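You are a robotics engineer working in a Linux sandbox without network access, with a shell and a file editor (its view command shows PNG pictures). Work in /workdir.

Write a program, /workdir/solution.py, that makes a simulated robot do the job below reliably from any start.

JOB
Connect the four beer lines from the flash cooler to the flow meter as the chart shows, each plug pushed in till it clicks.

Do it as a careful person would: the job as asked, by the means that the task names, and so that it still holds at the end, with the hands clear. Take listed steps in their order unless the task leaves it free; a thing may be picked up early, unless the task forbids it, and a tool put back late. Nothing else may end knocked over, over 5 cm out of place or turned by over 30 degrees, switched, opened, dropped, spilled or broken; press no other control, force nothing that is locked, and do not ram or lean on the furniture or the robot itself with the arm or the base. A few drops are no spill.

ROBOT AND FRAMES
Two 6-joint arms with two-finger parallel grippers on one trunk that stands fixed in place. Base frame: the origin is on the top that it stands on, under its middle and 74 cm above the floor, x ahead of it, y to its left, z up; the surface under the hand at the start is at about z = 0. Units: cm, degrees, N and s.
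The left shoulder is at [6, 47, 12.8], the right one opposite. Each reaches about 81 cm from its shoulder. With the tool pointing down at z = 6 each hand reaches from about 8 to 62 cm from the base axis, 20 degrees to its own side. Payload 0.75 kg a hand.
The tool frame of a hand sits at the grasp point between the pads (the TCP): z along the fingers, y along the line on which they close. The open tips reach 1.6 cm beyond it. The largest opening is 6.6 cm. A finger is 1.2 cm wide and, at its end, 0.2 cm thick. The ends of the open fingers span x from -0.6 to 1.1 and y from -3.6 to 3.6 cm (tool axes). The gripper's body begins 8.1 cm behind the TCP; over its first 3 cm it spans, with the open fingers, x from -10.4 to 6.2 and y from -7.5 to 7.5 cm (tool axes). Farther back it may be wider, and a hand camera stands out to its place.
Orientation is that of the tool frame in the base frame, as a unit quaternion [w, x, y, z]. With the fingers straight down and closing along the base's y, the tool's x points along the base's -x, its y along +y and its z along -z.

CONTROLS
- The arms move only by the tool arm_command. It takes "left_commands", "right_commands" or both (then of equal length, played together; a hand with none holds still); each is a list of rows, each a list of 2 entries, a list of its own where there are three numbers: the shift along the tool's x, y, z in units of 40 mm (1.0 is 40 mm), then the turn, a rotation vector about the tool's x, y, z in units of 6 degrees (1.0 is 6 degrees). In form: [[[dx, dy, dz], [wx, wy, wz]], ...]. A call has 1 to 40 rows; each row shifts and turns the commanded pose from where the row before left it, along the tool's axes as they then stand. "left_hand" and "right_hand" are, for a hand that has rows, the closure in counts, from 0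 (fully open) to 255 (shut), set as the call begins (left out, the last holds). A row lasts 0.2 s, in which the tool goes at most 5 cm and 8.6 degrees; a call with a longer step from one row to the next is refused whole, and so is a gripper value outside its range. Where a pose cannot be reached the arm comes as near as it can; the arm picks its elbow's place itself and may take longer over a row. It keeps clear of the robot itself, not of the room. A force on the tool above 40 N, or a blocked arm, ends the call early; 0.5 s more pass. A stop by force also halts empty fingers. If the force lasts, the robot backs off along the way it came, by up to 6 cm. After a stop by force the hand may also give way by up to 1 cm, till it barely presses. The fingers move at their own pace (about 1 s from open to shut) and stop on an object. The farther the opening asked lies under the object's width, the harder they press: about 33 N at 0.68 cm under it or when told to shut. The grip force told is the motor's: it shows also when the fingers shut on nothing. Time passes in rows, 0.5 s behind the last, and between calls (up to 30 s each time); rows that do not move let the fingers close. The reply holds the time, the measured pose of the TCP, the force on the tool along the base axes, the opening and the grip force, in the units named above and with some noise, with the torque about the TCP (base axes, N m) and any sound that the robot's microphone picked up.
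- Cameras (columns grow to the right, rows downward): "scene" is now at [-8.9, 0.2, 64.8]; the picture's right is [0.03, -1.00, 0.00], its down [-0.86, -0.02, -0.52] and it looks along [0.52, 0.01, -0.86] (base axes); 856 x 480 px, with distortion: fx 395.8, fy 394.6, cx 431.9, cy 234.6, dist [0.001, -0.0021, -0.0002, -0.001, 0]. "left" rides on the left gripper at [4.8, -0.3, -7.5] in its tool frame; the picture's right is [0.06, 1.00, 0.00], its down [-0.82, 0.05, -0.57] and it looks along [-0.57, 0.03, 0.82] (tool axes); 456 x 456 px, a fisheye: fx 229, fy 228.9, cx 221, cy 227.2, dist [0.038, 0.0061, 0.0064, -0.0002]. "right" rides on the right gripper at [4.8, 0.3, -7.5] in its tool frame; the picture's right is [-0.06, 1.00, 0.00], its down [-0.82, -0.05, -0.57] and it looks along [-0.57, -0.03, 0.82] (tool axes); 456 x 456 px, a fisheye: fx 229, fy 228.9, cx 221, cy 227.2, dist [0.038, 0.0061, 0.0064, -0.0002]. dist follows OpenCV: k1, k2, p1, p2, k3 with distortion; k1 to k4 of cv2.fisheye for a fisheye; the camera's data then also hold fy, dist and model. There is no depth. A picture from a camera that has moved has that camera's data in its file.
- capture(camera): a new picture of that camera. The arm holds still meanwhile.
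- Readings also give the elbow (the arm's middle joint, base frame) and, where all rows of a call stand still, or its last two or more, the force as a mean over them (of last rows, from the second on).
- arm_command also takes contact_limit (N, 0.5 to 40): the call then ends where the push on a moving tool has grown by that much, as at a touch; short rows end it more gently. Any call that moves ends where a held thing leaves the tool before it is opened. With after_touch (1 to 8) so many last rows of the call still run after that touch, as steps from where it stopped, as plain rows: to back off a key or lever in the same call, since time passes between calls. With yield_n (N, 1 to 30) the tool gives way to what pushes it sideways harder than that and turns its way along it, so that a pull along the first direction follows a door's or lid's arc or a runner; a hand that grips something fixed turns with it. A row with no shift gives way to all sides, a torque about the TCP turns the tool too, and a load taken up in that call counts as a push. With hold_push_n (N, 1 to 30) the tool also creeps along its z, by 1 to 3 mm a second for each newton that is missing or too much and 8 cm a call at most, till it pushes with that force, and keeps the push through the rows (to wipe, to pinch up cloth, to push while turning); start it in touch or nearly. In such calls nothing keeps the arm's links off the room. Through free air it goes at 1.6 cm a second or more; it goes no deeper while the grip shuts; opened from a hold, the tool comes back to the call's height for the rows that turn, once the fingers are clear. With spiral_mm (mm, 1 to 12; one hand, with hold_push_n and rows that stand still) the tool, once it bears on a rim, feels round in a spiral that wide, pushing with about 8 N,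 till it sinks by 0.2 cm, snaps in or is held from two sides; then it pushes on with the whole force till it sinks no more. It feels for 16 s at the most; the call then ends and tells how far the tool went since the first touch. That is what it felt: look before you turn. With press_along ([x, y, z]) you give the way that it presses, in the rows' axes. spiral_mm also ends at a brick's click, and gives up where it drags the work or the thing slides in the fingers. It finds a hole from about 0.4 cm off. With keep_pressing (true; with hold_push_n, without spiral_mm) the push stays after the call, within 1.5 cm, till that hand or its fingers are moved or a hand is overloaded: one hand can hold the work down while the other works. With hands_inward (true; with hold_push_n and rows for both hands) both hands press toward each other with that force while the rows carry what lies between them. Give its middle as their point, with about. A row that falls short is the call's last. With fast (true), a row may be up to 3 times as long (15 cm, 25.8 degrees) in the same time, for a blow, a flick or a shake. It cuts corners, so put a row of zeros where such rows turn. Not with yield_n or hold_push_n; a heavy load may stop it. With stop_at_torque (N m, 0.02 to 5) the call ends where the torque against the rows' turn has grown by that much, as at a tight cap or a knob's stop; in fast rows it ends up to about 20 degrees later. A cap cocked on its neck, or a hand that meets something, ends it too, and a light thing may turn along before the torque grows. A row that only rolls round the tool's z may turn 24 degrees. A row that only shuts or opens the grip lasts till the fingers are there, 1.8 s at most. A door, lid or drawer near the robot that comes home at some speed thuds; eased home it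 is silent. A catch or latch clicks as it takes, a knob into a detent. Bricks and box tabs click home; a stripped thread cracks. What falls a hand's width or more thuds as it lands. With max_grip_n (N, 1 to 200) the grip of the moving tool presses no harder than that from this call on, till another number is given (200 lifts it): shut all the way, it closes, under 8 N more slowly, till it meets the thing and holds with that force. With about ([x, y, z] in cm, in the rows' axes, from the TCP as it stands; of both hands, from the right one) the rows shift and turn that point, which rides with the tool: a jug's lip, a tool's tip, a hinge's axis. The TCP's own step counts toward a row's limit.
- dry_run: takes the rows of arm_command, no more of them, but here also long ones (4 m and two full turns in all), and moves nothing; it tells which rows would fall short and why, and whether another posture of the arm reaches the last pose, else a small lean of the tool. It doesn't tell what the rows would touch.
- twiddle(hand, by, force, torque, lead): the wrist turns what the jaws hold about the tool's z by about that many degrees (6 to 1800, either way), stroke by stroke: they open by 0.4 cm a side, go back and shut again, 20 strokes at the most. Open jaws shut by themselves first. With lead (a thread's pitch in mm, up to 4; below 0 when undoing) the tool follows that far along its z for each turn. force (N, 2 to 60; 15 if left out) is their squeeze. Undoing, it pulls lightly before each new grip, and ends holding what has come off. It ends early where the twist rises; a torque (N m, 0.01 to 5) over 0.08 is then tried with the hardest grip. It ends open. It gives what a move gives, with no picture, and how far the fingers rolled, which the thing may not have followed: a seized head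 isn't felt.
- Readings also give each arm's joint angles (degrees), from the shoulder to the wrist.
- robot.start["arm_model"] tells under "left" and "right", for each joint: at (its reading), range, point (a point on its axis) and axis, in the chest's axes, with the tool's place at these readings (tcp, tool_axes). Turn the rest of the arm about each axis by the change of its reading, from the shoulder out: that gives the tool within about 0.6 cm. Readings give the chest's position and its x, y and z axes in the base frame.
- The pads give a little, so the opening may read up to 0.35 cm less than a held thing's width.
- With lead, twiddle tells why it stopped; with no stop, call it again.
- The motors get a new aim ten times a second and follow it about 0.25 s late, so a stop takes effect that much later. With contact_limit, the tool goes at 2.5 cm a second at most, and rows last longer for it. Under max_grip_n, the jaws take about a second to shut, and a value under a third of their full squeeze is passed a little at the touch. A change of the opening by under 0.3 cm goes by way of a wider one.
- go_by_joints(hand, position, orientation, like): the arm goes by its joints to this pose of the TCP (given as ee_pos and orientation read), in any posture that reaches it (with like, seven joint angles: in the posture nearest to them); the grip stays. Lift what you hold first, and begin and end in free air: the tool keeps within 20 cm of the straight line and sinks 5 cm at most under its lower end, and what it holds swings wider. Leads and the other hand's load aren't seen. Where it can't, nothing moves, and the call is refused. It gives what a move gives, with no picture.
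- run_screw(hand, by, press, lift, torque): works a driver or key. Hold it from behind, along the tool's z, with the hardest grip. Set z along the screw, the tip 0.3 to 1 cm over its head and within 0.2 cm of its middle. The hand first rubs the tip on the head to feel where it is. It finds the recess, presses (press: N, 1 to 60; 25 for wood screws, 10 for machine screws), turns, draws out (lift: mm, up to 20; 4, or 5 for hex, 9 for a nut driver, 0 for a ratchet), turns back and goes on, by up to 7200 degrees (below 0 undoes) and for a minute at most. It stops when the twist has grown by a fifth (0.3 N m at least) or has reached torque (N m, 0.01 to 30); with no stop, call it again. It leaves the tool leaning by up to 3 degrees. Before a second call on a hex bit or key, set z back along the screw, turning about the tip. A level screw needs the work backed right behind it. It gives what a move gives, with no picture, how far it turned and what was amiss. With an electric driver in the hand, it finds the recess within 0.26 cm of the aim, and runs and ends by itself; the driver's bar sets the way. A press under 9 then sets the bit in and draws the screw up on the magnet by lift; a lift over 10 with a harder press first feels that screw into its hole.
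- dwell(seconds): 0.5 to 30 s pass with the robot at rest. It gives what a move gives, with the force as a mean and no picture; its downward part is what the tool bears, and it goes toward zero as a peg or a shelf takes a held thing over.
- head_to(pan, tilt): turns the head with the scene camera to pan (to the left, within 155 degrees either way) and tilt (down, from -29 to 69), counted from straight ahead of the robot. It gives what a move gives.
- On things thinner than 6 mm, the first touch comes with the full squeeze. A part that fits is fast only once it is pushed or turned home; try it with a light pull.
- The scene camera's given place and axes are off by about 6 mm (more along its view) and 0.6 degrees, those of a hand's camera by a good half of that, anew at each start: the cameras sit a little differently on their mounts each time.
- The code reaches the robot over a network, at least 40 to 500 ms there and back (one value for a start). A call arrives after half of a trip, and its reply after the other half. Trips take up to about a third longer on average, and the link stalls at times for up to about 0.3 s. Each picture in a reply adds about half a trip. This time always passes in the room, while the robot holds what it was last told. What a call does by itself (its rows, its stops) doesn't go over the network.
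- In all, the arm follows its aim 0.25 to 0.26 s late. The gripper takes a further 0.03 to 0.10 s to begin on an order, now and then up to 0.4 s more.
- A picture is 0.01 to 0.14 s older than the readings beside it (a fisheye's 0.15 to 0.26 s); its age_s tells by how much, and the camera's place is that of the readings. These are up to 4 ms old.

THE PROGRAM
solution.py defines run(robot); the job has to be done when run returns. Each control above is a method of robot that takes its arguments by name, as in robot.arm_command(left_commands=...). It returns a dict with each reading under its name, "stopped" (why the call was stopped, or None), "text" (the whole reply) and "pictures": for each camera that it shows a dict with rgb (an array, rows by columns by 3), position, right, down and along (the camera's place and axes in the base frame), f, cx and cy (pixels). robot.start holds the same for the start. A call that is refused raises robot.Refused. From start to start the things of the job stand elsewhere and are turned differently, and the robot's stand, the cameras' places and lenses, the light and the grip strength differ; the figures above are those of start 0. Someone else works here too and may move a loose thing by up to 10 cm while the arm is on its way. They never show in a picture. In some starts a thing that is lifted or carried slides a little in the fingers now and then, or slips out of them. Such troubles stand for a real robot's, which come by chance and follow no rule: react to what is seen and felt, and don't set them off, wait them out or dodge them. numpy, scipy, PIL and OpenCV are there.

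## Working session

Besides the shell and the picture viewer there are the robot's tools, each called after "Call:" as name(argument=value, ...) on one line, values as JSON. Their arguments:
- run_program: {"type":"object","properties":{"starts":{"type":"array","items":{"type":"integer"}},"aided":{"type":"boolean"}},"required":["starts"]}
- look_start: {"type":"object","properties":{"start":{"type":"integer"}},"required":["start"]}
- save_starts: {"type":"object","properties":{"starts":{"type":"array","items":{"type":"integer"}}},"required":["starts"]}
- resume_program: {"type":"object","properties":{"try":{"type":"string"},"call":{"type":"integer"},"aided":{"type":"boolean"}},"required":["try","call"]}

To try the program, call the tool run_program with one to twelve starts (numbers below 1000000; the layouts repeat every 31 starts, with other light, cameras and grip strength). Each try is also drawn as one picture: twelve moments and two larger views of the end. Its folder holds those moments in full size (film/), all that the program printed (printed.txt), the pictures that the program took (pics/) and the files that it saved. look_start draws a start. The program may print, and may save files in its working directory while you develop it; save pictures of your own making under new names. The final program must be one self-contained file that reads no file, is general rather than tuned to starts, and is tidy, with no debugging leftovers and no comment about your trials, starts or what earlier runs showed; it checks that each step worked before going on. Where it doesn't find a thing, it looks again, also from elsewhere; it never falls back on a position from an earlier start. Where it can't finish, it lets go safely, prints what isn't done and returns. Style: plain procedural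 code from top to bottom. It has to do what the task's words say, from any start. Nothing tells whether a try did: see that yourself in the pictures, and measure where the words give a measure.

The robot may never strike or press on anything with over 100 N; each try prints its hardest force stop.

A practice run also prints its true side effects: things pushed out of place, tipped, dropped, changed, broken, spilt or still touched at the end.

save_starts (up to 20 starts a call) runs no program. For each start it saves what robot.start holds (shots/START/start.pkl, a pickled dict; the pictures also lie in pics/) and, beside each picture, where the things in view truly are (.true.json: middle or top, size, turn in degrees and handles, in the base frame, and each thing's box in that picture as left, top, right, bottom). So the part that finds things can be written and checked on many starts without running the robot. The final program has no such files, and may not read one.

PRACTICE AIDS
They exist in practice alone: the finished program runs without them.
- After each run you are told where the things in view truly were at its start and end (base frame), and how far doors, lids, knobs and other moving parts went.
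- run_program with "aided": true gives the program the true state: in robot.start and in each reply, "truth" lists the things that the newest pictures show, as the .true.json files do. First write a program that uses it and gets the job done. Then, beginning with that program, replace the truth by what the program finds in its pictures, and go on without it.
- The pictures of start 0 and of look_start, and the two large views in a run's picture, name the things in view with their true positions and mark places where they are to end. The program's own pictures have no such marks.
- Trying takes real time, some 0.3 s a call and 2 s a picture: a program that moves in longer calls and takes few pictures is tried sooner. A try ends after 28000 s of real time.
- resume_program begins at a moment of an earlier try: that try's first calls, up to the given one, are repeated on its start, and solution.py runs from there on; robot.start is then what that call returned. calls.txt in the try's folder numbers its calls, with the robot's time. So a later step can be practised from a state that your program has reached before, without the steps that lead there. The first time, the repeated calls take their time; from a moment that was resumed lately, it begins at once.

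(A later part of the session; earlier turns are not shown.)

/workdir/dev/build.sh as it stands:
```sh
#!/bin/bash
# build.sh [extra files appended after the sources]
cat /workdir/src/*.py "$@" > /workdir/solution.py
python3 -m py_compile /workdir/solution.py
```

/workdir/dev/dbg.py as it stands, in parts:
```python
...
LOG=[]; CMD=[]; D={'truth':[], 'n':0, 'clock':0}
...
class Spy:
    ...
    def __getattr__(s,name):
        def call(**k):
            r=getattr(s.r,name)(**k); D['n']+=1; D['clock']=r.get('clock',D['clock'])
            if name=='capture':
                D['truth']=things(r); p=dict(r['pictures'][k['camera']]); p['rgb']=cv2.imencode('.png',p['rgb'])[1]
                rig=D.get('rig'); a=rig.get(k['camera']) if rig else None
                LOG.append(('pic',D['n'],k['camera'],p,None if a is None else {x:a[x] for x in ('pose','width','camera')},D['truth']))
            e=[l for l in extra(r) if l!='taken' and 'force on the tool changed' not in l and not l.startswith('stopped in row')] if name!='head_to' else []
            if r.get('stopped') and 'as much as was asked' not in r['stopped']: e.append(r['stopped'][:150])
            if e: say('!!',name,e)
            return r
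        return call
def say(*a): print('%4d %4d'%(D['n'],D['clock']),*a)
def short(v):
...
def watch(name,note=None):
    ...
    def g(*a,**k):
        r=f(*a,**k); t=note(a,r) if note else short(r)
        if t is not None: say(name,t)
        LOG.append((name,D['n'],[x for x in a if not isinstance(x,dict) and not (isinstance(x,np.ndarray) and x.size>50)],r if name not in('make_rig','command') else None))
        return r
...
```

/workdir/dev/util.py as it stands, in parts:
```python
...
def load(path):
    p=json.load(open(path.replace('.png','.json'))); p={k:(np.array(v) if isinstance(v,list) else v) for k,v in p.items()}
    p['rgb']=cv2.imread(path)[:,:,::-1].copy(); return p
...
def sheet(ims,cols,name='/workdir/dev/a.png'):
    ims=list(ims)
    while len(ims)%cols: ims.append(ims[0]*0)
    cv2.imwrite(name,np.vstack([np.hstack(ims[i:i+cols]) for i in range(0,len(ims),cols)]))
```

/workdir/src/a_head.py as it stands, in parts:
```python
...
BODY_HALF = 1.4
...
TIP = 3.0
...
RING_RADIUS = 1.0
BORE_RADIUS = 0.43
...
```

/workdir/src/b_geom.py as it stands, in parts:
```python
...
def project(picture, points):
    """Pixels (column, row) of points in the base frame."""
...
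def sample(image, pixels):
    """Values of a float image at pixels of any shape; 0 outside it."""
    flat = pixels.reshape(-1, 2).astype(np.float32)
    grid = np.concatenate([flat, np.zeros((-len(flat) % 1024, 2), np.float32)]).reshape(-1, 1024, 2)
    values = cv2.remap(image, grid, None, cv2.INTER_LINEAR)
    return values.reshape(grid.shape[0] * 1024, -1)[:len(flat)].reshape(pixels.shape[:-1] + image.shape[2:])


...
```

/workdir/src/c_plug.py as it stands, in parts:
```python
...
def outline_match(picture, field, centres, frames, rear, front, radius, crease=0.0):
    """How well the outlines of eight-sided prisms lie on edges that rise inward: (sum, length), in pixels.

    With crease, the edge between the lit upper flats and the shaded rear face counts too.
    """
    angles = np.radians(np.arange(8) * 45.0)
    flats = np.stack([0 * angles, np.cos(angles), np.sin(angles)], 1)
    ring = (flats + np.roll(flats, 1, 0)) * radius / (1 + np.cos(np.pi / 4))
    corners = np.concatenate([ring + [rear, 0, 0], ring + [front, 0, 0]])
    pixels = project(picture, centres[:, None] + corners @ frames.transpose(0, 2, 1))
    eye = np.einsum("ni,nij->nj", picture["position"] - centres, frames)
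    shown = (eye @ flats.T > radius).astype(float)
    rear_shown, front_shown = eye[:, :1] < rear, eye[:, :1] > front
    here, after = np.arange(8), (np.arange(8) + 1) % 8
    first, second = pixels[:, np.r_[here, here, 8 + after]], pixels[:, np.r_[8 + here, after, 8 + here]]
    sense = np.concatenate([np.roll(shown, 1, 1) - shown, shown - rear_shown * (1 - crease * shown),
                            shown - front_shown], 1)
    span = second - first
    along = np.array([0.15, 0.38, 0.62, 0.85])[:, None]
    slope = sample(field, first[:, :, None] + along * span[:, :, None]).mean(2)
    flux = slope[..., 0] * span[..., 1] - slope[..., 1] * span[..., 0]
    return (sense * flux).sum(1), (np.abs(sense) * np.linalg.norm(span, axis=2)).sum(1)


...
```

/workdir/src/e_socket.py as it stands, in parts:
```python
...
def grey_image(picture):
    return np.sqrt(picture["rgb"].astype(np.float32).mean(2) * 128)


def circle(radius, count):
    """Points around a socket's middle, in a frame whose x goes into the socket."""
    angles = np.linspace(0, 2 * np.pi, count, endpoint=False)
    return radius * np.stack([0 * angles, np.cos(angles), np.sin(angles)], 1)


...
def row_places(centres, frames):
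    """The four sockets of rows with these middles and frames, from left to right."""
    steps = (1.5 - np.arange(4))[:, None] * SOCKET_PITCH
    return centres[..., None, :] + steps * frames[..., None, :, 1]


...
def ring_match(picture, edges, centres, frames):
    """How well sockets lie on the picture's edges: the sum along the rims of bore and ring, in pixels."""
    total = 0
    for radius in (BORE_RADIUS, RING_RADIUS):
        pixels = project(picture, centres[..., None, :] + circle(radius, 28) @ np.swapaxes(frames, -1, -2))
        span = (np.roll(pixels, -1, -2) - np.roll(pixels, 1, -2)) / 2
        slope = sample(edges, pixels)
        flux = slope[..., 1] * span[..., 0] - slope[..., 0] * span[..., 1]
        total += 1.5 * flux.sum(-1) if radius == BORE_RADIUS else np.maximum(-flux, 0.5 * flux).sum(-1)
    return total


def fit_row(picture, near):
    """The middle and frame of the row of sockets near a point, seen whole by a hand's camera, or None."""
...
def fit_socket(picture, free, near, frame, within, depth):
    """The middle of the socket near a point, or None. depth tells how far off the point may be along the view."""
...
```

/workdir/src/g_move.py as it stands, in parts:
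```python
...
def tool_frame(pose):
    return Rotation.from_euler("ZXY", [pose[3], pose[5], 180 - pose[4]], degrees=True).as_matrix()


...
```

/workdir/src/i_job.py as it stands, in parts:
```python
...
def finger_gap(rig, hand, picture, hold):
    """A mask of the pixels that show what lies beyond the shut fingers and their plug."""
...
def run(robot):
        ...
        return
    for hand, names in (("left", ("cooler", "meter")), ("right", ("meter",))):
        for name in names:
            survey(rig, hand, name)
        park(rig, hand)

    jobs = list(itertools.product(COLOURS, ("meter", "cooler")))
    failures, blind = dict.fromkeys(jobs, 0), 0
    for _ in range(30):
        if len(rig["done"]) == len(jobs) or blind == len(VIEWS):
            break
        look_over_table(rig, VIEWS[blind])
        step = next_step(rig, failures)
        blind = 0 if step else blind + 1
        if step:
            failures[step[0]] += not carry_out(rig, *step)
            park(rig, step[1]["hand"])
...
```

Call:
run_program(starts=[0], aided=true)

```text
start 0: the program crashed; ended at 43 s after 25 calls; force stops 0; side effects: none; picture: runs/015_start0/film.png
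truly, at the start (base frame, cm): yellow beer line middle [41.5, 21.5, 0.4]; yellow line plug middle [41.6, 50.6, 0.8], turned 12.0 degrees; yellow line plug middle [41.0, -7.7, 0.8], turned 10.0 degrees; red beer line middle [26.6, 22.4, 0.5]; red line plug middle [33.3, 50.2, 0.8], turned -176.0 degrees; red line plug middle [21.7, -5.4, 0.8], turned -177.0 degrees; blue beer line middle [25.4, 16.5, 0.4]; blue line plug middle [23.3, 45.6, 0.8], turned 24.0 degrees; blue line plug middle [26.7, -12.7, 0.8], turned 31.0 degrees; white beer line middle [35.6, 6.4, 0.4]; white line plug middle [33.0, 35.4, 0.8], turned 32.0 degrees; white line plug middle [37.7, -22.7, 0.8], turned 23.0 degrees; yellow name slat middle [26.0, -33.0, 2.9], turned -90.0 degrees; blue name slat middle [31.5, -33.0, 2.9], turned -90.0 degrees; red name slat middle [20.5, -33.0, 2.9], turned -90.0 degrees; name slat rest middle [26.0, -33.0, 0.8], turned -90.0 degrees
truly, at the end (base frame, cm): yellow beer line middle [41.5, 21.5, 0.4]; yellow line plug middle [41.6, 50.6, 0.8], turned 12.0 degrees; yellow line plug middle [41.0, -7.7, 0.8], turned 10.0 degrees; red beer line middle [26.6, 22.4, 0.5]; red line plug middle [33.3, 50.2, 0.8], turned -176.0 degrees; red line plug middle [21.7, -5.4, 0.8], turned -177.0 degrees; blue beer line middle [25.4, 16.5, 0.4]; blue line plug middle [23.3, 45.6, 0.8], turned 24.0 degrees; blue line plug middle [26.7, -12.7, 0.8], turned 31.0 degrees; white beer line middle [35.6, 6.4, 0.4]; white line plug middle [33.0, 35.4, 0.8], turned 32.0 degrees; white line plug middle [37.7, -22.7, 0.8], turned 23.0 degrees; tall brush middle [17.8, 63.5, 9.6], turned 90.0 degrees; yellow name slat middle [26.0, -33.0, 2.9], turned -90.0 degrees; red name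 slat middle [20.5, -33.0, 2.9], turned -90.0 degrees; blue name slat middle [31.5, -33.0, 2.9], turned -90.0 degrees
   1    0 camera_offset ([ 0.17  0.19 -0.5 ], 0.65)
   3    2 camera_offset ([ 0.16  0.2  -0.47], 0.73)
   4    2 camera_offset ([ 0.3  -0.12 -0.03], 0.66)
   6    7 camera_offset ([ 0.31 -0.03 -0.05], 0.70)
   9   10 rows_in_scene {cooler: [46.75 25.75  5.  ], meter: [46.75 -3.75  5.  ]}
  12   15 fit_row ([46.05 30.11  4.35], ypr[ 3.   0.  -0.9])
  15   21 fit_row ([46.57 -0.28  4.09], ypr[2.1 0.  0.2])
  21   35 fit_row ([47.44 -3.96  4.98], ypr[-3.3  0.  -0.3])
Traceback (most recent call last):
  File "solution.py", line 1082, in run
    try: _run(Spy(robot))
         ~~~~^^^^^^^^^^^^
  File "solution.py", line 1003, in run
    look_over_table(rig, VIEWS[blind])
    ~~~~~~~~~~~~~~~^^^^^^^^^^^^^^^^^^^
  File "solution.py", line 739, in look_over_table
    rig["view"], rig["scene"] = view, rig["robot"].capture(camera="scene")["pictures"]["scene"]
                                      ~~~~~~~~~~~~~~~~~~~~^^^^^^^^^^^^^^^^
  File "solution.py", line 1038, in call
    LOG.append(('pic',D['n'],k['camera'],p,None if a is None else {x:a[x] for x in ('pose','width','camera')},D['truth']))
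                                                                     ~^^^
KeyError: 'pose'
Traceback (most recent call last):
  File "solution.py", line 1084, in run
    rig=D['rig']; pickle.dump((LOG,CMD,{k:v for k,v in rig.items() if k not in ('robot','scene','masks')}),open('log.pkl','wb'))
                  ~~~~~~~~~~~^^^^^^^^^^^^^^^^^^^^^^^^^^^^^^^^^^^^^^^^^^^^^^^^^^^^^^^^^^^^^^^^^^^^^^^^^^^^^^^^^^^^^^^^^^^^^^^^^^^
_pickle.PicklingError: Can't pickle <class '<run_path>.Spy'>: import of module '<run_path>' failed
```

```bash
cd /workdir; python3 - <<'EOF'
s=open('dev/dbg.py').read()
s=s.replace("a=rig.get(k['camera']) if rig else None","a=rig.get(k['camera']) if rig and k['camera']!='scene' else None")
s=s.replace("def say(*a): print('%4d %4d'%(D['n'],D['clock']),*a)","OUT=open('log.txt','w')\ndef say(*a): print('%4d %4d'%(D['n'],D['clock']),*a,file=OUT,flush=True)")
s=s.replace("if not isinstance(x,dict) and","if not isinstance(x,(dict,Spy)) and")
s=s.replace("        LOG.append((name,D['n']","        if name not in('make_rig','command'): LOG.append((name,D['n']")
s=s.replace("r if name not in('make_rig','command') else None","r")
open('dev/dbg.py','w').write(s)
EOF
dev/build.sh dev/dbg.py; sed -i 's/for _ in range(30):/for _ in range(4):/' solution.py
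```

```text
(no output)
```

Call:
run_program(starts=[0], aided=true)

```text
start 0: the program ran to its end; ended at 1066 s after 811 calls; force stops 0; side effects: none; picture: runs/016_start0/film.png
truly, at the start (base frame, cm): yellow beer line middle [41.5, 21.5, 0.4]; yellow line plug middle [41.6, 50.6, 0.8], turned 12.0 degrees; yellow line plug middle [41.0, -7.7, 0.8], turned 10.0 degrees; red beer line middle [26.6, 22.4, 0.5]; red line plug middle [33.3, 50.2, 0.8], turned -176.0 degrees; red line plug middle [21.7, -5.4, 0.8], turned -177.0 degrees; blue beer line middle [25.4, 16.5, 0.4]; blue line plug middle [23.3, 45.6, 0.8], turned 24.0 degrees; blue line plug middle [26.7, -12.7, 0.8], turned 31.0 degrees; white beer line middle [35.6, 6.4, 0.4]; white line plug middle [33.0, 35.4, 0.8], turned 32.0 degrees; white line plug middle [37.7, -22.7, 0.8], turned 23.0 degrees; yellow name slat middle [26.0, -33.0, 2.9], turned -90.0 degrees; blue name slat middle [31.5, -33.0, 2.9], turned -90.0 degrees; red name slat middle [20.5, -33.0, 2.9], turned -90.0 degrees; name slat rest middle [26.0, -33.0, 0.8], turned -90.0 degrees
truly, at the end (base frame, cm): yellow beer line middle [24.3, 10.0, 1.8]; yellow line plug middle [29.3, 24.0, 1.4], turned -47.0 degrees; yellow line plug middle [45.6, 5.7, 5.0], turned 91.0 degrees; red beer line middle [25.8, 23.2, 0.5]; red line plug middle [33.4, 50.9, 0.8], turned 151.0 degrees; red line plug middle [14.7, -3.4, 0.8], turned 17.0 degrees; blue beer line middle [23.1, 15.2, 0.4]; blue line plug middle [23.5, 43.4, 0.8], turned -2.0 degrees; blue line plug middle [30.2, -9.4, 0.8], turned -120.0 degrees; white beer line middle [35.6, 6.4, 0.4]; white line plug middle [33.0, 35.4, 0.8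], turned 179.0 degrees; white line plug middle [37.7, -22.7, 0.8], turned 18.0 degrees; tall brush middle [17.8, 63.5, 9.6], turned 90.0 degrees; yellow name slat middle [26.0, -33.0, 2.9], turned -90.0 degrees; red name slat middle [20.5, -33.0, 2.9], turned -90.0 degrees; blue name slat middle [31.5, -33.0, 2.9], turned -90.0 degrees
Not done: the red line is not plugged into the meter.
Not done: the red line is not plugged into the cooler.
Not done: the white line is not plugged into the meter.
Not done: the white line is not plugged into the cooler.
Not done: the yellow line is not plugged into the cooler.
Not done: the blue line is not plugged into the meter.
Not done: the blue line is not plugged into the cooler.
DONE 1 of 8 after 811 calls
```

```bash
cd /workdir; cut -c1-220 runs/016_start0/log.txt | tail -n +9
```

```text
  25   42 next_step ========== ((yellow, meter), {hand: left, direct: True, score: 2.86}, [41.15 -8.5   0.8 ], -90.00) grasp [ 40.64  -8.     2.21 -90.    22.    20.  ] to [35.17  7.85  7.33  1.48 22.    0.  ]
  28   51 fit_plug ([40.84 -6.29  0.52], ypr[-90.   -1.6   3.4], 0.71)
  30   53 fit_plug ([41.39 -6.35  0.43], ypr[-89.3  -2.6  -2.8], 0.65)
  32   55 fit_plug ([41.36 -6.49  0.47], ypr[-89.6  -3.8  -3.7], 0.69)
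  39   64 creep left -0.09 off [ 0.1   0.02 -0.09] F [-0.1  0.6  1.6] w 2.62
  41   67 touch_down 2.29
  44   73 touch_down 2.11
  46   75 fit_plug ([41.44 -6.08  0.66], ypr[-89.2  -2.1  21.6], 0.51)
  46   75 held_plug offset [ 0.1  -0.06 -1.55] in-hand ypr[ 0.  -2.2  0.6] w 1.56 tip [41.48 -9.08  0.77]
  46   75 pick_up ok
  52   89 fit_plug ([37.99  7.68  1.87], ypr[ 1.3 -0.4  1.8], 0.48) true [38.3  6.3  2.2] [ 1.   -0.04  0.04]
  52   89 held_plug offset [ 0.03  0.01 -1.58] in-hand ypr[-0.4 -0.4  2.5] w 1.56 tip [40.98  7.75  1.9 ]
  52   89 fit_socket [44.43  7.61  5.6 ]
  63  103 creep left 0.05 off [-0.05 -0.06 -0.05] F [-3.5  3.9  0.7] w 1.56
  64  103 fit_plug ([43.43  7.53  4.6 ], ypr[ 1.3 -0.5  4.8], 0.46) true [43.7  6.3  5. ] [1.   0.   0.04]
  64  103 held_plug offset [ 0.09  0.02 -1.59] in-hand ypr[-0.6 -0.5  5.9] w 1.56 tip [46.43  7.6   4.62]
  64  103 fit_socket [46.43  7.72  4.76]
  88  131 creep left 1.08 off [-1.06 -0.49 -0.25] F [-14.2  -3.2  -1.7] w 1.56
 107  155 creep left 1.10 off [-1.09 -0.38 -0.13] F [-12.8   3.7  -0.9] w 1.56
 119  170 creep left 1.89 off [-1.88 -0.44 -0.19] F [-9.   5.2 -0.6] w 1.56
 120  170 fit_plug ([43.57  7.33  3.69], ypr[ 0.2 -0.2  6.1], 0.42) true [43.8  6.1  4.1] [ 1.   -0.04  0.04]
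 120  170 held_plug offset [ 0.09  0.03 -1.59] in-hand ypr[-0.3 -0.2  7.2] w 1.56 tip [46.57  7.34  3.7 ]
 120  170 fit_socket [46.57  7.28  5.29]
 137  191 creep left 1.21 off [-1.2  -0.41 -0.17] F [-12.4   6.2  -2.6] w 1.56
 157  215 creep left 1.18 off [-1.17 -0.48 -0.22] F [-12.   -0.5  -0.1] w 1.56
 168  229 creep left 1.79 off [-1.78 -0.32  0.02] F [-9.4  6.9  2.6] w 1.56
 169  229 fit_plug ([43.77  6.99  4.31], ypr[ 0.6 -0.4  5.6], 0.47) true [44.   5.8  4.8] [1.   0.   0.08]
 169  229 held_plug offset [ 0.1   0.03 -1.62] in-hand ypr[-0.2 -0.4  7.2] w 1.56 tip [46.77  7.02  4.33]
 169  229 fit_socket [46.77  6.99  4.41]
 187  250 creep left 0.30 off [-0.3  -0.21  0.01] F [-11.9   6.1   3.1] w 1.56
 188  252 enter_socket [46.77  7.19  4.41]
 216  286 !! arm_command ['heard: snap']
 216  286 creep left 1.15 off [-1.15 -0.21  0.06] F [-18.6   2.1   0.8] w 1.04
 217  288 push_home True
 219  293 carry_out True
 223  299 next_step ========== ((yellow, cooler), {hand: left, direct: True, score: -0.01}, [43.25 43.1   0.8 ], 70.00) grasp [ 42.46  42.42   2.21  70.    45.   -20.  ] to [35.9  27.03  8.43  4.71 45.    0.  ]
 226  306 fit_plug ([40.99 45.94  0.31], ypr[81.4  1.2  0.1], 0.64) true [42.6 45.5  0.8] [0.24 0.97 0.  ]
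 228  309 fit_plug ([41.38 46.47  0.35], ypr[81.2  0.7 -2.8], 0.62) true [42.6 45.5  0.8] [0.24 0.97 0.  ]
 231  313 creep left 0.05 off [-0.03  0.02  0.05] F [ 0.3 -1.5  1.7] w 2.54
 233  316 touch_down 1.89
 236  321 touch_down 1.76
 238  323 fit_plug ([41.11 46.97  0.43], ypr[ 79.3   0.2 -17.1], 0.53) true [42.1 45.7  0.8] [0.29 0.96 0.  ]
 238  323 held_plug offset [ 1.33  0.03 -1.43] in-hand ypr[-0.9  0.5  1. ] w 1.52 tip [41.66 49.91  0.42]
 238  323 pick_up ok
 244  336 fit_plug ([39.22 26.63  3.05], ypr[3.2 0.5 4.5], 0.57) true [38.9 24.4  3.4] [ 1.   -0.04  0.  ]
 244  336 held_plug offset [ 1.44  0.01 -1.49] in-hand ypr[-0.7  0.5  4.5] w 1.52 tip [42.22 26.79  3.02]
 244  336 fit_socket [45.85 27.52  5.38]
 254  349 creep left 0.75 off [-0.73 -0.28 -0.19] F [-8.9  4.1  0.4] w 1.52
 255  349 fit_plug ([44.16 27.25  4.29], ypr[3.1 0.1 8. ], 0.58) true [43.9 25.1  4.7] [ 1.   -0.04  0.  ]
 255  349 held_plug offset [ 1.47  0.02 -1.51] in-hand ypr[-0.7  0.1  8.6] w 1.52 tip [47.16 27.42  4.29]
 255  349 fit_socket [47.22 26.59  5.2 ]
 267  364 creep left 1.30 off [-1.28 -0.34 -0.33] F [-15.5   4.8   1.5] w 1.52
 280  379 creep left 1.35 off [-1.32 -0.39 -0.34] F [-12.6   2.9   1.7] w 1.52
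 289  390 creep left 2.08 off [-2.06 -0.3  -0.13] F [-7.2  2.   0.5] w 1.52
 290  390 fit_plug ([44.2  26.33  4.21], ypr[ 2.7 -0.2 10.7], 0.59) true [43.9 24.2  4.6] [ 1.   -0.04  0.  ]
 290  390 held_plug offset [ 1.51  0.02 -1.49] in-hand ypr[-0.3 -0.2 10.7] w 1.52 tip [47.2  26.47  4.22]
 290  390 fit_socket [47.19 26.59  4.33]
 304  407 creep left 1.19 off [-1.16 -0.43 -0.41] F [-12.4   1.3   1.6] w 1.52
 318  423 creep left 1.21 off [-1.18 -0.38 -0.42] F [-12.7   2.6   0.8] w 1.52
 328  436 creep left 1.96 off [-1.93 -0.44 -0.21] F [-10.5   2.7   1.9] w 1.52
 329  436 fit_plug ([44.19 26.19  3.23], ypr[ 2.9 -0.4 12.6], 0.61) true [43.8 24.   3.6] [ 1.   -0.04  0.  ]
 329  436 held_plug offset [ 1.45  0.04 -1.5 ] in-hand ypr[-0.2 -0.4 12.8] w 1.52 tip [47.19 26.34  3.26]
 329  436 fit_socket [47.12 27.12  5.42]
 342  453 creep left 1.21 off [-1.19 -0.33 -0.22] F [-11.7   3.3   1.5] w 1.52
 354  467 creep left 1.20 off [-1.18 -0.31 -0.34] F [-14.2   3.9   1.2] w 1.52
 367  483 creep left 1.25 off [-1.21 -0.46 -0.28] F [-12.8   2.2   0.7] w 1.52
 380  499 creep left 1.25 off [-1.23 -0.33 -0.29] F [-13.1   4.    1.1] w 1.52
 381  500 enter_socket None
 385  509 touch_down 2.51
 387  513 carry_out False
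 391  519 next_step ========== ((yellow, cooler), {hand: left, direct: True, score: 12.20}, [30.05 23.9   0.8 ], 0.00) grasp [29.14 23.9   2.    0.   45.    0.  ] to [35.9  27.03  8.43  4.71 45.    0.  ]
 394  526 fit_plug ([29.34 27.37  0.72], ypr[ 2.8 -7.8 -1.3], 0.65) true [29.6 25.2  1.4] [ 1.   -0.04  0.08]
 396  528 fit_plug ([29.92 27.44  0.95], ypr[ 4.3 -4.8 -3.7], 0.60) true [29.6 25.2  1.4] [ 1.   -0.04  0.08]
 400  534 creep left 0.06 off [-0.01  0.06  0.06] F [-1.  -0.9  1.6] w 2.61
 402  537 touch_down 2.03
 405  542 touch_down 1.99
 407  544 fit_plug ([30.05 27.51  1.38], ypr[ 4.3 -3.6 -0.5], 0.47) true [29.6 25.3  1.5] [1.   0.   0.04]
 407  544 held_plug offset [ 1.    0.02 -0.91] in-hand ypr[ 0.8 -3.6 -0.8] w 1.43 tip [33.04 27.73  1.57]
 407  544 pick_up ok
 413  554 fit_plug ([39.24 26.45  2.82], ypr[ 5.4 -2.1 -1. ], 0.59) true [38.9 24.3  3.1] [1.   0.   0.04]
 413  554 held_plug offset [ 1.01  0.02 -0.89] in-hand ypr[ 0.8 -2.1 -0.6] w 1.43 tip [42.22 26.73  2.93]
 413  554 fit_socket [45.9  27.41  5.39]
 423  567 creep left 0.82 off [-0.81 -0.22 -0.18] F [-10.5   3.1   2.4] w 1.43
 424  567 fit_plug ([44.19 27.08  4.17], ypr[ 5.3 -1.8 -0.8], 0.57) true [43.9 24.9  4.5] [1.   0.   0.04]
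 424  567 held_plug offset [ 1.09  0.03 -0.94] in-hand ypr[ 0.4 -1.8 -0.1] w 1.43 tip [47.17 27.36  4.26]
 424  567 fit_socket [47.25 26.45  5.09]
 436  582 creep left 1.32 off [-1.3  -0.23 -0.38] F [-14.9   4.2   0.8] w 1.43
 449  597 creep left 1.33 off [-1.3  -0.42 -0.26] F [-12.7   3.6   2.4] w 1.43
 459  609 creep left 2.09 off [-2.06 -0.43 -0.26] F [-11.1   3.9   1.1] w 1.43
 460  609 fit_plug ([44.11 25.99  3.89], ypr[ 3.9 -1.5  0.2], 0.59) true [43.9 23.9  4.2] [1. 0. 0.]
 460  609 held_plug offset [ 1.01  0.06 -0.92] in-hand ypr[-0.1 -1.5  0.5] w 1.43 tip [47.1  26.19  3.96]
 460  609 fit_socket [47.05 26.81  5.31]
 473  626 creep left 1.23 off [-1.21 -0.34 -0.24] F [-12.5   3.7   2.6] w 1.43
 486  641 creep left 1.19 off [-1.16 -0.4  -0.16] F [-12.6   3.6   2. ] w 1.43
 496  653 creep left 1.96 off [-1.94 -0.34 -0.15] F [-11.6   3.8   2.5] w 1.43
 497  653 fit_plug ([44.13 26.37  4.16], ypr[ 4.1 -1.8  0.6], 0.59) true [43.8 24.3  4.5] [1.   0.   0.04]
 497  653 held_plug offset [ 1.02  0.01 -0.93] in-hand ypr[-0.2 -1.8  0.9] w 1.43 tip [47.12 26.58  4.26]
 497  653 fit_socket [47.12 26.57  4.33]
 509  668 creep left 1.22 off [-1.2  -0.3  -0.08] F [-11.8   3.8   2.5] w 1.43
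 522  683 creep left 1.28 off [-1.26 -0.34 -0.33] F [-13.1   3.9   1.5] w 1.43
 535  699 creep left 1.24 off [-1.21 -0.43 -0.28] F [-13.5   3.3   2.6] w 1.43
 549  716 creep left 1.27 off [-1.24 -0.43 -0.31] F [-14.5   1.7   1.8] w 1.43
 550  717 enter_socket None
 554  727 touch_down 2.08
 556  731 carry_out False
 560  737 next_step ========== ((blue, meter), {hand: right, direct: True, score: 11.60}, [ 27.05 -13.3    0.8 ], -90.00) grasp [ 27.05 -12.8    2.   -90.    22.     0.  ] to [37.22 -6.5   9.38 -3.05 22.    0.  ]
 563  746 fit_plug ([ 26.87 -13.16   0.85], ypr[-89.1  -4.   -0.6], 0.67) true [ 26.6 -12.7   0.8] [ 0.04 -1.    0.  ]
 565  748 fit_plug ([ 26.99 -13.22   0.76], ypr[-89.1  -3.8  -1.4], 0.62) true [ 26.6 -12.7   0.8] [ 0.04 -1.    0.  ]
 569  753 creep left 0.03 off [-0.09 -0.04  0.03] F [1.3 0.9 2.4] w 2.59
 571  756 touch_down 2.33
 574  762 touch_down 2.31
 576  764 fit_plug ([ 26.93 -13.01   1.01], ypr[-88.8  -3.   -0.3], 0.45) true [ 26.5 -12.7   0.8] [ 0.04 -1.    0.  ]
 576  764 held_plug offset [ 0.02  0.09 -1.35] in-hand ypr[-0.  -3.  -0.4] w 1.45 tip [ 26.99 -16.     1.17]
 576  764 pick_up ok
 582  777 fit_plug ([40.15 -6.1   3.79], ypr[-2.5 -2.3  0.4], 0.46)
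 582  777 held_plug offset [ 0.07  0.13 -1.39] in-hand ypr[ 0.3 -2.3 -0.1] w 1.45 tip [43.14 -6.23  3.92]
 582  777 fit_socket [46.64 -6.51  5.55]
 593  791 creep left 1.69 off [-1.67  0.47 -0.19] F [-9.7 -6.1  0.2] w 1.45
 594  791 fit_plug ([43.98 -6.12  4.37], ypr[-2.6 -0.5 -0. ], 0.44)
 594  791 held_plug offset [ 0.06  0.06 -1.41] in-hand ypr[-0.6 -0.5  0.1] w 1.45 tip [46.98 -6.25  4.4 ]
 594  791 fit_socket [46.97 -6.37  4.26]
 611  811 creep left 1.20 off [-1.18  0.4  -0.14] F [-11.1  -4.4  -0.2] w 1.44
 635  840 creep left 1.18 off [-1.18  0.17 -0.22] F [-13.2   2.5  -3.9] w 1.44
 647  855 creep left 1.97 off [-1.95  0.52 -0.15] F [-8.8 -3.   1. ] w 1.44
 648  855 fit_plug ([44.05 -5.8   3.14], ypr[-2.1 -1.5  1.7], 0.37)
 648  855 held_plug offset [ 0.09  0.08 -1.43] in-hand ypr[-0.2 -1.5  0.5] w 1.44 tip [47.04 -5.91  3.22]
 648  855 fit_socket [47.03 -6.09  5.57]
 674  887 creep left 1.23 off [-1.21  0.4  -0.23] F [-13.3   4.9  -4.2] w 1.44
 700  919 creep left 1.24 off [-1.22  0.46 -0.27] F [-13.2   3.7  -2.2] w 1.44
 710  932 creep left 1.86 off [-1.85  0.26  0.03] F [-11.1 -10.6   3.6] w 1.44
 711  932 fit_plug ([44.12 -5.79  4.62], ypr[-3.  -0.7  1.7], 0.42)
 711  932 held_plug offset [ 0.04  0.07 -1.41] in-hand ypr[-0.2 -0.7  0.8] w 1.44 tip [47.12 -5.95  4.65]
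 711  932 fit_socket [47.13 -5.68  4.46]
 730  955 creep left 1.39 off [-1.37  0.43 -0.2 ] F [-13.   -2.6  -1.1] w 1.44
 755  985 creep left 1.37 off [-1.36  0.31 -0.26] F [-14.2   3.   -3.4] w 1.44
 781 1017 creep left 1.39 off [-1.37  0.45 -0.25] F [-12.3   7.3  -3.5] w 1.44
 801 1042 creep left 1.39 off [-1.36  0.48 -0.25] F [-12.2   1.3   0.7] w 1.44
 802 1044 enter_socket None
 806 1055 touch_down 2.10
 808 1059 carry_out False
```

```bash
cd /workdir; cat >> dev/util.py <<'EOF'
def runlog(run):
    LOG,CMD,rig=pickle.load(open(glob.glob(f'/workdir/runs/{run}*/log.pkl')[0],'rb'))
    P={}
    for l in LOG:
        if l[0]=='pic':
            p=dict(l[3]); p['rgb']=cv2.imdecode(p['rgb'],1); p['truth']=l[5]; p['cam']=l[2]
            if l[4]: p.update(l[4]); p['position']=p['position']+tool_frame(p['pose'])@p['camera']
            P[l[1]]=p
    return LOG,CMD,rig,P
def crop(p,c,w=110,k=3,gamma=0.7,marks=(),text=''):
    m=project(p,c).astype(int); o=m-w//2
    im=cv2.getRectSubPix(p['rgb'][:,:,::-1].copy(),(w,w),(float(o[0]+(w-1)/2),float(o[1]+(w-1)/2)))
    im=cv2.resize((255*(im/255.)**gamma).astype(np.uint8),None,fx=k,fy=k,interpolation=cv2.INTER_CUBIC)
    for pts,col in marks:
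        for x in (project(p,pts)-o+.5)*k-.5: cv2.circle(im,tuple(np.round(x).astype(int)),1,col,-1)
    if p['model']=='fisheye': im=im[::-1,::-1].copy()
    cv2.putText(im,text,(3,15),0,.5,(0,255,255),1); return im
def plugpts(c,F):
    a=np.radians(np.arange(8)*45+22.5)
    return np.concatenate([c+np.c_[a*0+u,np.cos(a)*r/.924,np.sin(a)*r/.924]@F.T for u,r in ((-BODY_HALF,.8),(BODY_HALF,.8),(TIP,.37))])
def ringpts(s): return np.concatenate([s+circle(RING_RADIUS,16),s+circle(BORE_RADIUS,8)])
EOF
python3 - <<'EOF'
exec(open('dev/util.py').read())
LOG,CMD,rig,P=runlog('016')
ims=[]
for n in (52,64,120,169,244,255,290,329,582,594,648,711):
    p=P[n]; f=[l[3] for l in LOG if l[1]==n and l[0]=='fit_plug'][0]; s=[l[3] for l in LOG if l[1]==n and l[0]=='fit_socket'][0]
    ims.append(crop(p,(f[0]+s*2)/3,100,3,marks=[(plugpts(*f[:2]),(255,0,255)),(ringpts(s),(0,255,0))],text=str(n)))
sheet(ims,4)
for c in CMD:
    if 255<c['n']<282: print(c['n'],c['rows'],c['pose'],(c['aim']-c['pose']),c['F'])
EOF
```

```text
256 1 [42.7  27.14  5.79  4.01 44.89 -0.79] [-0.01  0.01  0.01 -0.17  0.16  0.19] [-0.6 -1.9 -0.4]
257 4 [41.79 27.29  5.7   4.06 44.94 -0.69] [-0.24 -0.18  0.2  -0.11  0.05 -0.18] [ 3.  -0.8 -0.9]
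258 5 [41.19 26.14  6.85  3.87 44.7  -0.23] [ 0.12 -0.34  0.48 -0.4   0.84 -0.13] [ 1.1 -0.6 -3.2]
259 2 [41.39 26.02  7.12  3.81 45.07 -0.09] [ 0.23 -0.2   0.26 -0.26  0.25 -0.66] [-1.2  1.3 -1.1]
260 2 [41.6  25.91  7.24  3.15 45.43 -0.2 ] [ 0.31  0.06 -0.14  0.4  -0.11 -0.55] [-2.3  1.2  0.4]
261 2 [41.94 26.1   7.09  3.21 45.53 -0.35] [ 0.25  0.15 -0.27  0.34 -0.21 -0.4 ] [-1.7  1.3  0.8]
262 2 [42.29 26.28  6.68  3.   45.43 -0.26] [ 0.19  0.14 -0.14  0.55 -0.11 -0.49] [-2.2  1.6  1.8]
263 2 [42.49 26.43  6.58  3.47 45.32 -0.33] [ 0.28  0.06 -0.03  0.08  0.   -0.42] [-2.   1.2  1.3]
264 2 [42.69 26.36  6.62  3.44 45.31 -0.69] [ 0.39  0.08  0.01  0.11  0.01 -0.06] [-5.5  2.8  0.7]
265 2 [42.68 26.26  6.5   3.12 45.01 -0.55] [ 0.7   0.2   0.18  0.43  0.31 -0.2 ] [-8.2  3.2  0.5]
266 2 [42.68 26.21  6.48  2.85 44.66 -0.3 ] [ 0.99  0.35  0.36  0.7   0.66 -0.45] [-11.1   3.6   1.4]
267 2 [42.69 26.17  6.44  2.7  44.4  -0.36] [ 1.27  0.54  0.58  0.85  0.92 -0.39] [-15.5   4.8   1.5]
268 2 [42.66 26.3   6.46  3.04 44.41 -0.13] [ 0.03 -0.13 -0.02 -0.34 -0.01 -0.23] [-1.9  1.2 -0.7]
269 4 [41.7  26.24  6.48  3.06 44.42  0.23] [-0.19  0.03  0.08 -0.08  0.09 -0.43] [ 2.9 -1.6  0.3]
270 2 [41.21 26.23  6.86  3.96 44.82 -0.02] [-0.33  0.01  0.14 -0.06  0.08  0.  ] [ 2.9 -2.4 -2.5]
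271 2 [41.16 26.25  6.86  4.   44.93  0.08] [ 0.07  0.03  0.12  0.07 -0.14 -0.29] [-0.5  0.7 -0.9]
272 2 [41.18 26.17  6.86  3.79 44.82  0.17] [ 0.35  0.08  0.17  0.28 -0.04 -0.38] [-2.2  0.4 -2. ]
273 2 [41.54 26.06  7.11  3.77 45.07 -0.2 ] [ 0.29  0.22 -0.03  0.3  -0.28 -0.01] [-2.4  0.9 -0.1]
274 2 [41.79 26.25  7.03  3.77 45.07 -0.2 ] [ 0.33  0.16 -0.08  0.3  -0.28 -0.01] [-2.9  1.3  2. ]
275 2 [42.14 26.28  6.94  3.77 45.07 -0.2 ] [ 0.28  0.15 -0.07  0.3  -0.28 -0.01] [-2.3  1.5 -0.4]
276 2 [42.4  26.34  7.02  3.66 45.07 -0.15] [ 0.32  0.11 -0.17  0.41 -0.28 -0.05] [-3.5  1.9 -0.7]
277 2 [42.64 26.31  6.87  3.77 45.07 -0.2 ] [ 0.38  0.14 -0.09  0.3  -0.28 -0.01] [-4.9  2.4  1.2]
278 2 [42.65 26.18  6.7   3.55 44.71 -0.1 ] [ 0.67  0.29  0.11  0.51  0.08 -0.11] [-8.3  3.1  1.7]
279 2 [42.65 26.14  6.68  3.39 44.46  0.1 ] [ 0.96  0.46  0.3   0.68  0.33 -0.31] [-11.2   3.3   1.1]
280 2 [42.66 26.09  6.66  2.92 43.95  0.18] [ 1.24  0.67  0.52  1.15  0.84 -0.39] [-12.6   2.9   1.7]
281 2 [42.65 26.05  6.66  2.98 43.94  0.03] [ 0.01  0.04  0.   -0.06  0.    0.15] [-0.5 -0.8 -1.4]
```

View /workdir/dev/a.png

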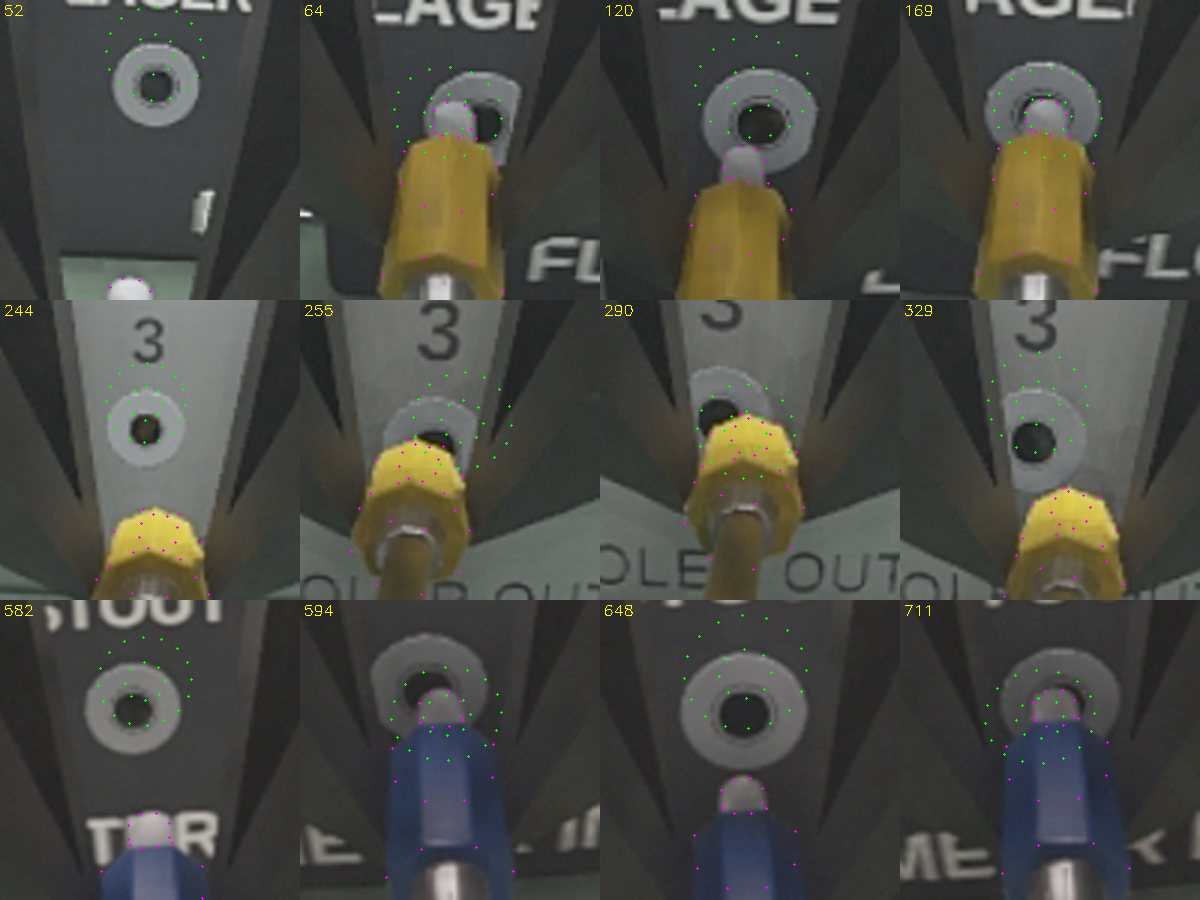

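```bash
cd /workdir; sed -i 's|        flux = slope\[..., 1\] \* span\[..., 0\] - slope\[..., 0\] \* span\[..., 1\]\n        total += 1.5|XX|' src/e_socket.py; python3 - <<'EOF'
s=open('/workdir/src/e_socket.py').read()
s=s.replace("flux = slope[..., 1] * span[..., 0] - slope[..., 0] * span[..., 1]","flux = slope[..., 0] * span[..., 1] - slope[..., 1] * span[..., 0]")
open('/workdir/src/e_socket.py','w').write(s)
EOF
cat > dev/t9.py <<'EOF'
exec(open('dev/util.py').read())
LOG,CMD,rig,P=runlog('016')
# survey pictures: radial profile of the rings
for n,near in ((12,[46.75,25.75,5]),(15,[46.75,-3.75,5]),(21,[46.75,-3.75,5])):
    r=fit_row(P[n],np.array(near)); print(n,r[0],Rotation.from_matrix(r[1]).as_euler('ZYX',degrees=True))
    g=grey_image(P[n]); rad=np.arange(.2,1.4,.05)
    pr=np.array([sample(g,project(P[n],row_places(*r)[:,None]+circle(x,24)@r[1].T)).mean() for x in rad]); print(np.diff(pr).round())
print((rad[1:]+rad[:-1])/2)
ims=[]
for n in (52,64,120,169,244,255,290,329,582,594,648,711,413,424,460,497):
    p=P[n]; f=[l[3] for l in LOG if l[1]==n and l[0]=='fit_plug'][0]; l=[l for l in LOG if l[1]==n and l[0]=='fit_socket'][0]
    h=[l[3] for l in LOG if l[1]==n and l[0]=='held_plug'][0]
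    free=finger_gap({'h':p},'h',p,h); s=fit_socket(p,free,*l[2]); s2=fit_socket(p,free,l[2][0],l[2][1],l[2][2],1.5)
    tip=f[0]+TIP*f[1][:,0]; t=[np.array(t['centre']) for t in p['truth'] if t['name'].endswith('plug') and abs(t['centre'][1]-f[0][1])<4 and t['centre'][2]>2]
    print(n,s,s2,'true socket',(t[0]+2.65*f[1][:,0]+s-tip) if t else '')
    if n in (120,329,648):
        g=grey_image(p); print(np.diff([np.average(sample(g,project(p,s+circle(x,24))),weights=sample(free,project(p,s+circle(x,24)))+1e-6) for x in rad]).round())
    q=dict(p); q['rgb']=(p['rgb']*(0.6+0.4*free[...,None])).astype(np.uint8)
    ims.append(crop(q,(f[0]+s*2)/3,100,3,marks=[(ringpts(s),(0,255,0))],text=str(n)))
sheet(ims[:12],4)
EOF
python3 dev/t9.py
```

```text
12 [45.91 29.97  3.78] [ 3.7   0.   -0.55]
[-0.  3.  9. 14. 14. 12.  9.  5.  2.  1.  0.  0.  0.  0. -1. -3. -5. -5. -3. -1. -0.  0.  0.]
15 [46.21 -0.37  3.53] [2.04 0.   0.14]
[ -1.   1.   6.  10.  11.  10.   8.   6.   4.   2.   1.   0.   0.   0.  -2.  -7. -11. -13. -12.  -7.  -2.   0.   1.]
21 [47.03 -4.    4.77] [-2.46  0.   -0.18]
[  1.   4.   7.   9.  10.   9.   7.   6.   4.   2.   1.   1.  -0.  -1.  -3.  -7. -10. -11. -10.  -7.  -3.  -0.   0.]
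[0.23 0.28 0.32 0.38 0.42 0.47 0.52 0.57 0.62 0.67 0.72 0.77 0.82 0.87 0.92 0.97 1.02 1.07 1.12 1.17 1.22 1.27 1.32]
52 [45.75  7.55  4.54] [45.76  7.55  4.54] true socket [45.72  6.16  4.86]
64 [46.44  7.12  4.68] [45.62  7.12  5.15] true socket [46.36  5.88  5.08]
120 [46.57  7.1   4.67] [45.91  7.1   5.01] true socket [46.45  5.87  5.08]
[ -1.   1.   7.   9.   8.   7.  10.   5.   3.   1.   0.  -0.  -0.   1.   2.  -5. -19. -12.  -4.  -1.   0.   0.   0.]
169 [46.77  7.08  4.55] [46.22  7.08  4.86] true socket [46.65  5.89  5.04]
244 [46.15 27.52  4.7 ] [46.13 27.52  4.7 ] true socket [45.48 25.28  5.05]
255 [47.18 27.17  4.68] [45.9  27.06  4.89] true socket [46.57 25.    5.08]
290 [47.14 27.11  4.66] [46.02 27.    4.83] true socket [46.49 24.96  5.05]
329 [47.12 27.12  4.67] [46.19 27.08  4.8 ] true socket [46.38 24.92  5.03]
[-1. -2.  3. 13. 18. 11.  6.  2.  1.  0. -0. -0. -0. -0.  1. -1. -7. -3. -1.  0.  1.  1.  0.]
582 [46.14 -6.21  5.12] [46.12 -6.21  5.13] true socket 
594 [46.99 -6.07  4.91] [46.34 -6.04  5.21] true socket 
648 [47.03 -6.04  4.84] [46.4  -6.    5.15] true socket 
[  0.  -1.  -0.  11.  19.   9.   0.   5.   4.   0.  -0.  -0.  -0.   0.   0.  -1.  -8. -14. -10.  -2.   1.   0.  -0.]
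711 [47.11 -6.06  4.89] [46.85 -6.02  5.01] true socket 
413 [46.24 27.49  4.73] [46.21 27.49  4.73] true socket [45.55 25.31  5.  ]
424 [47.19 27.16  4.73] [46.39 27.08  4.83] true socket [46.55 24.95  5.05]
460 [47.02 27.11  4.7 ] [45.94 27.01  4.84] true socket [46.47 25.    5.01]
497 [47.08 27.09  4.7 ] [46.04 26.97  4.83] true socket [46.4  25.    5.02]
```

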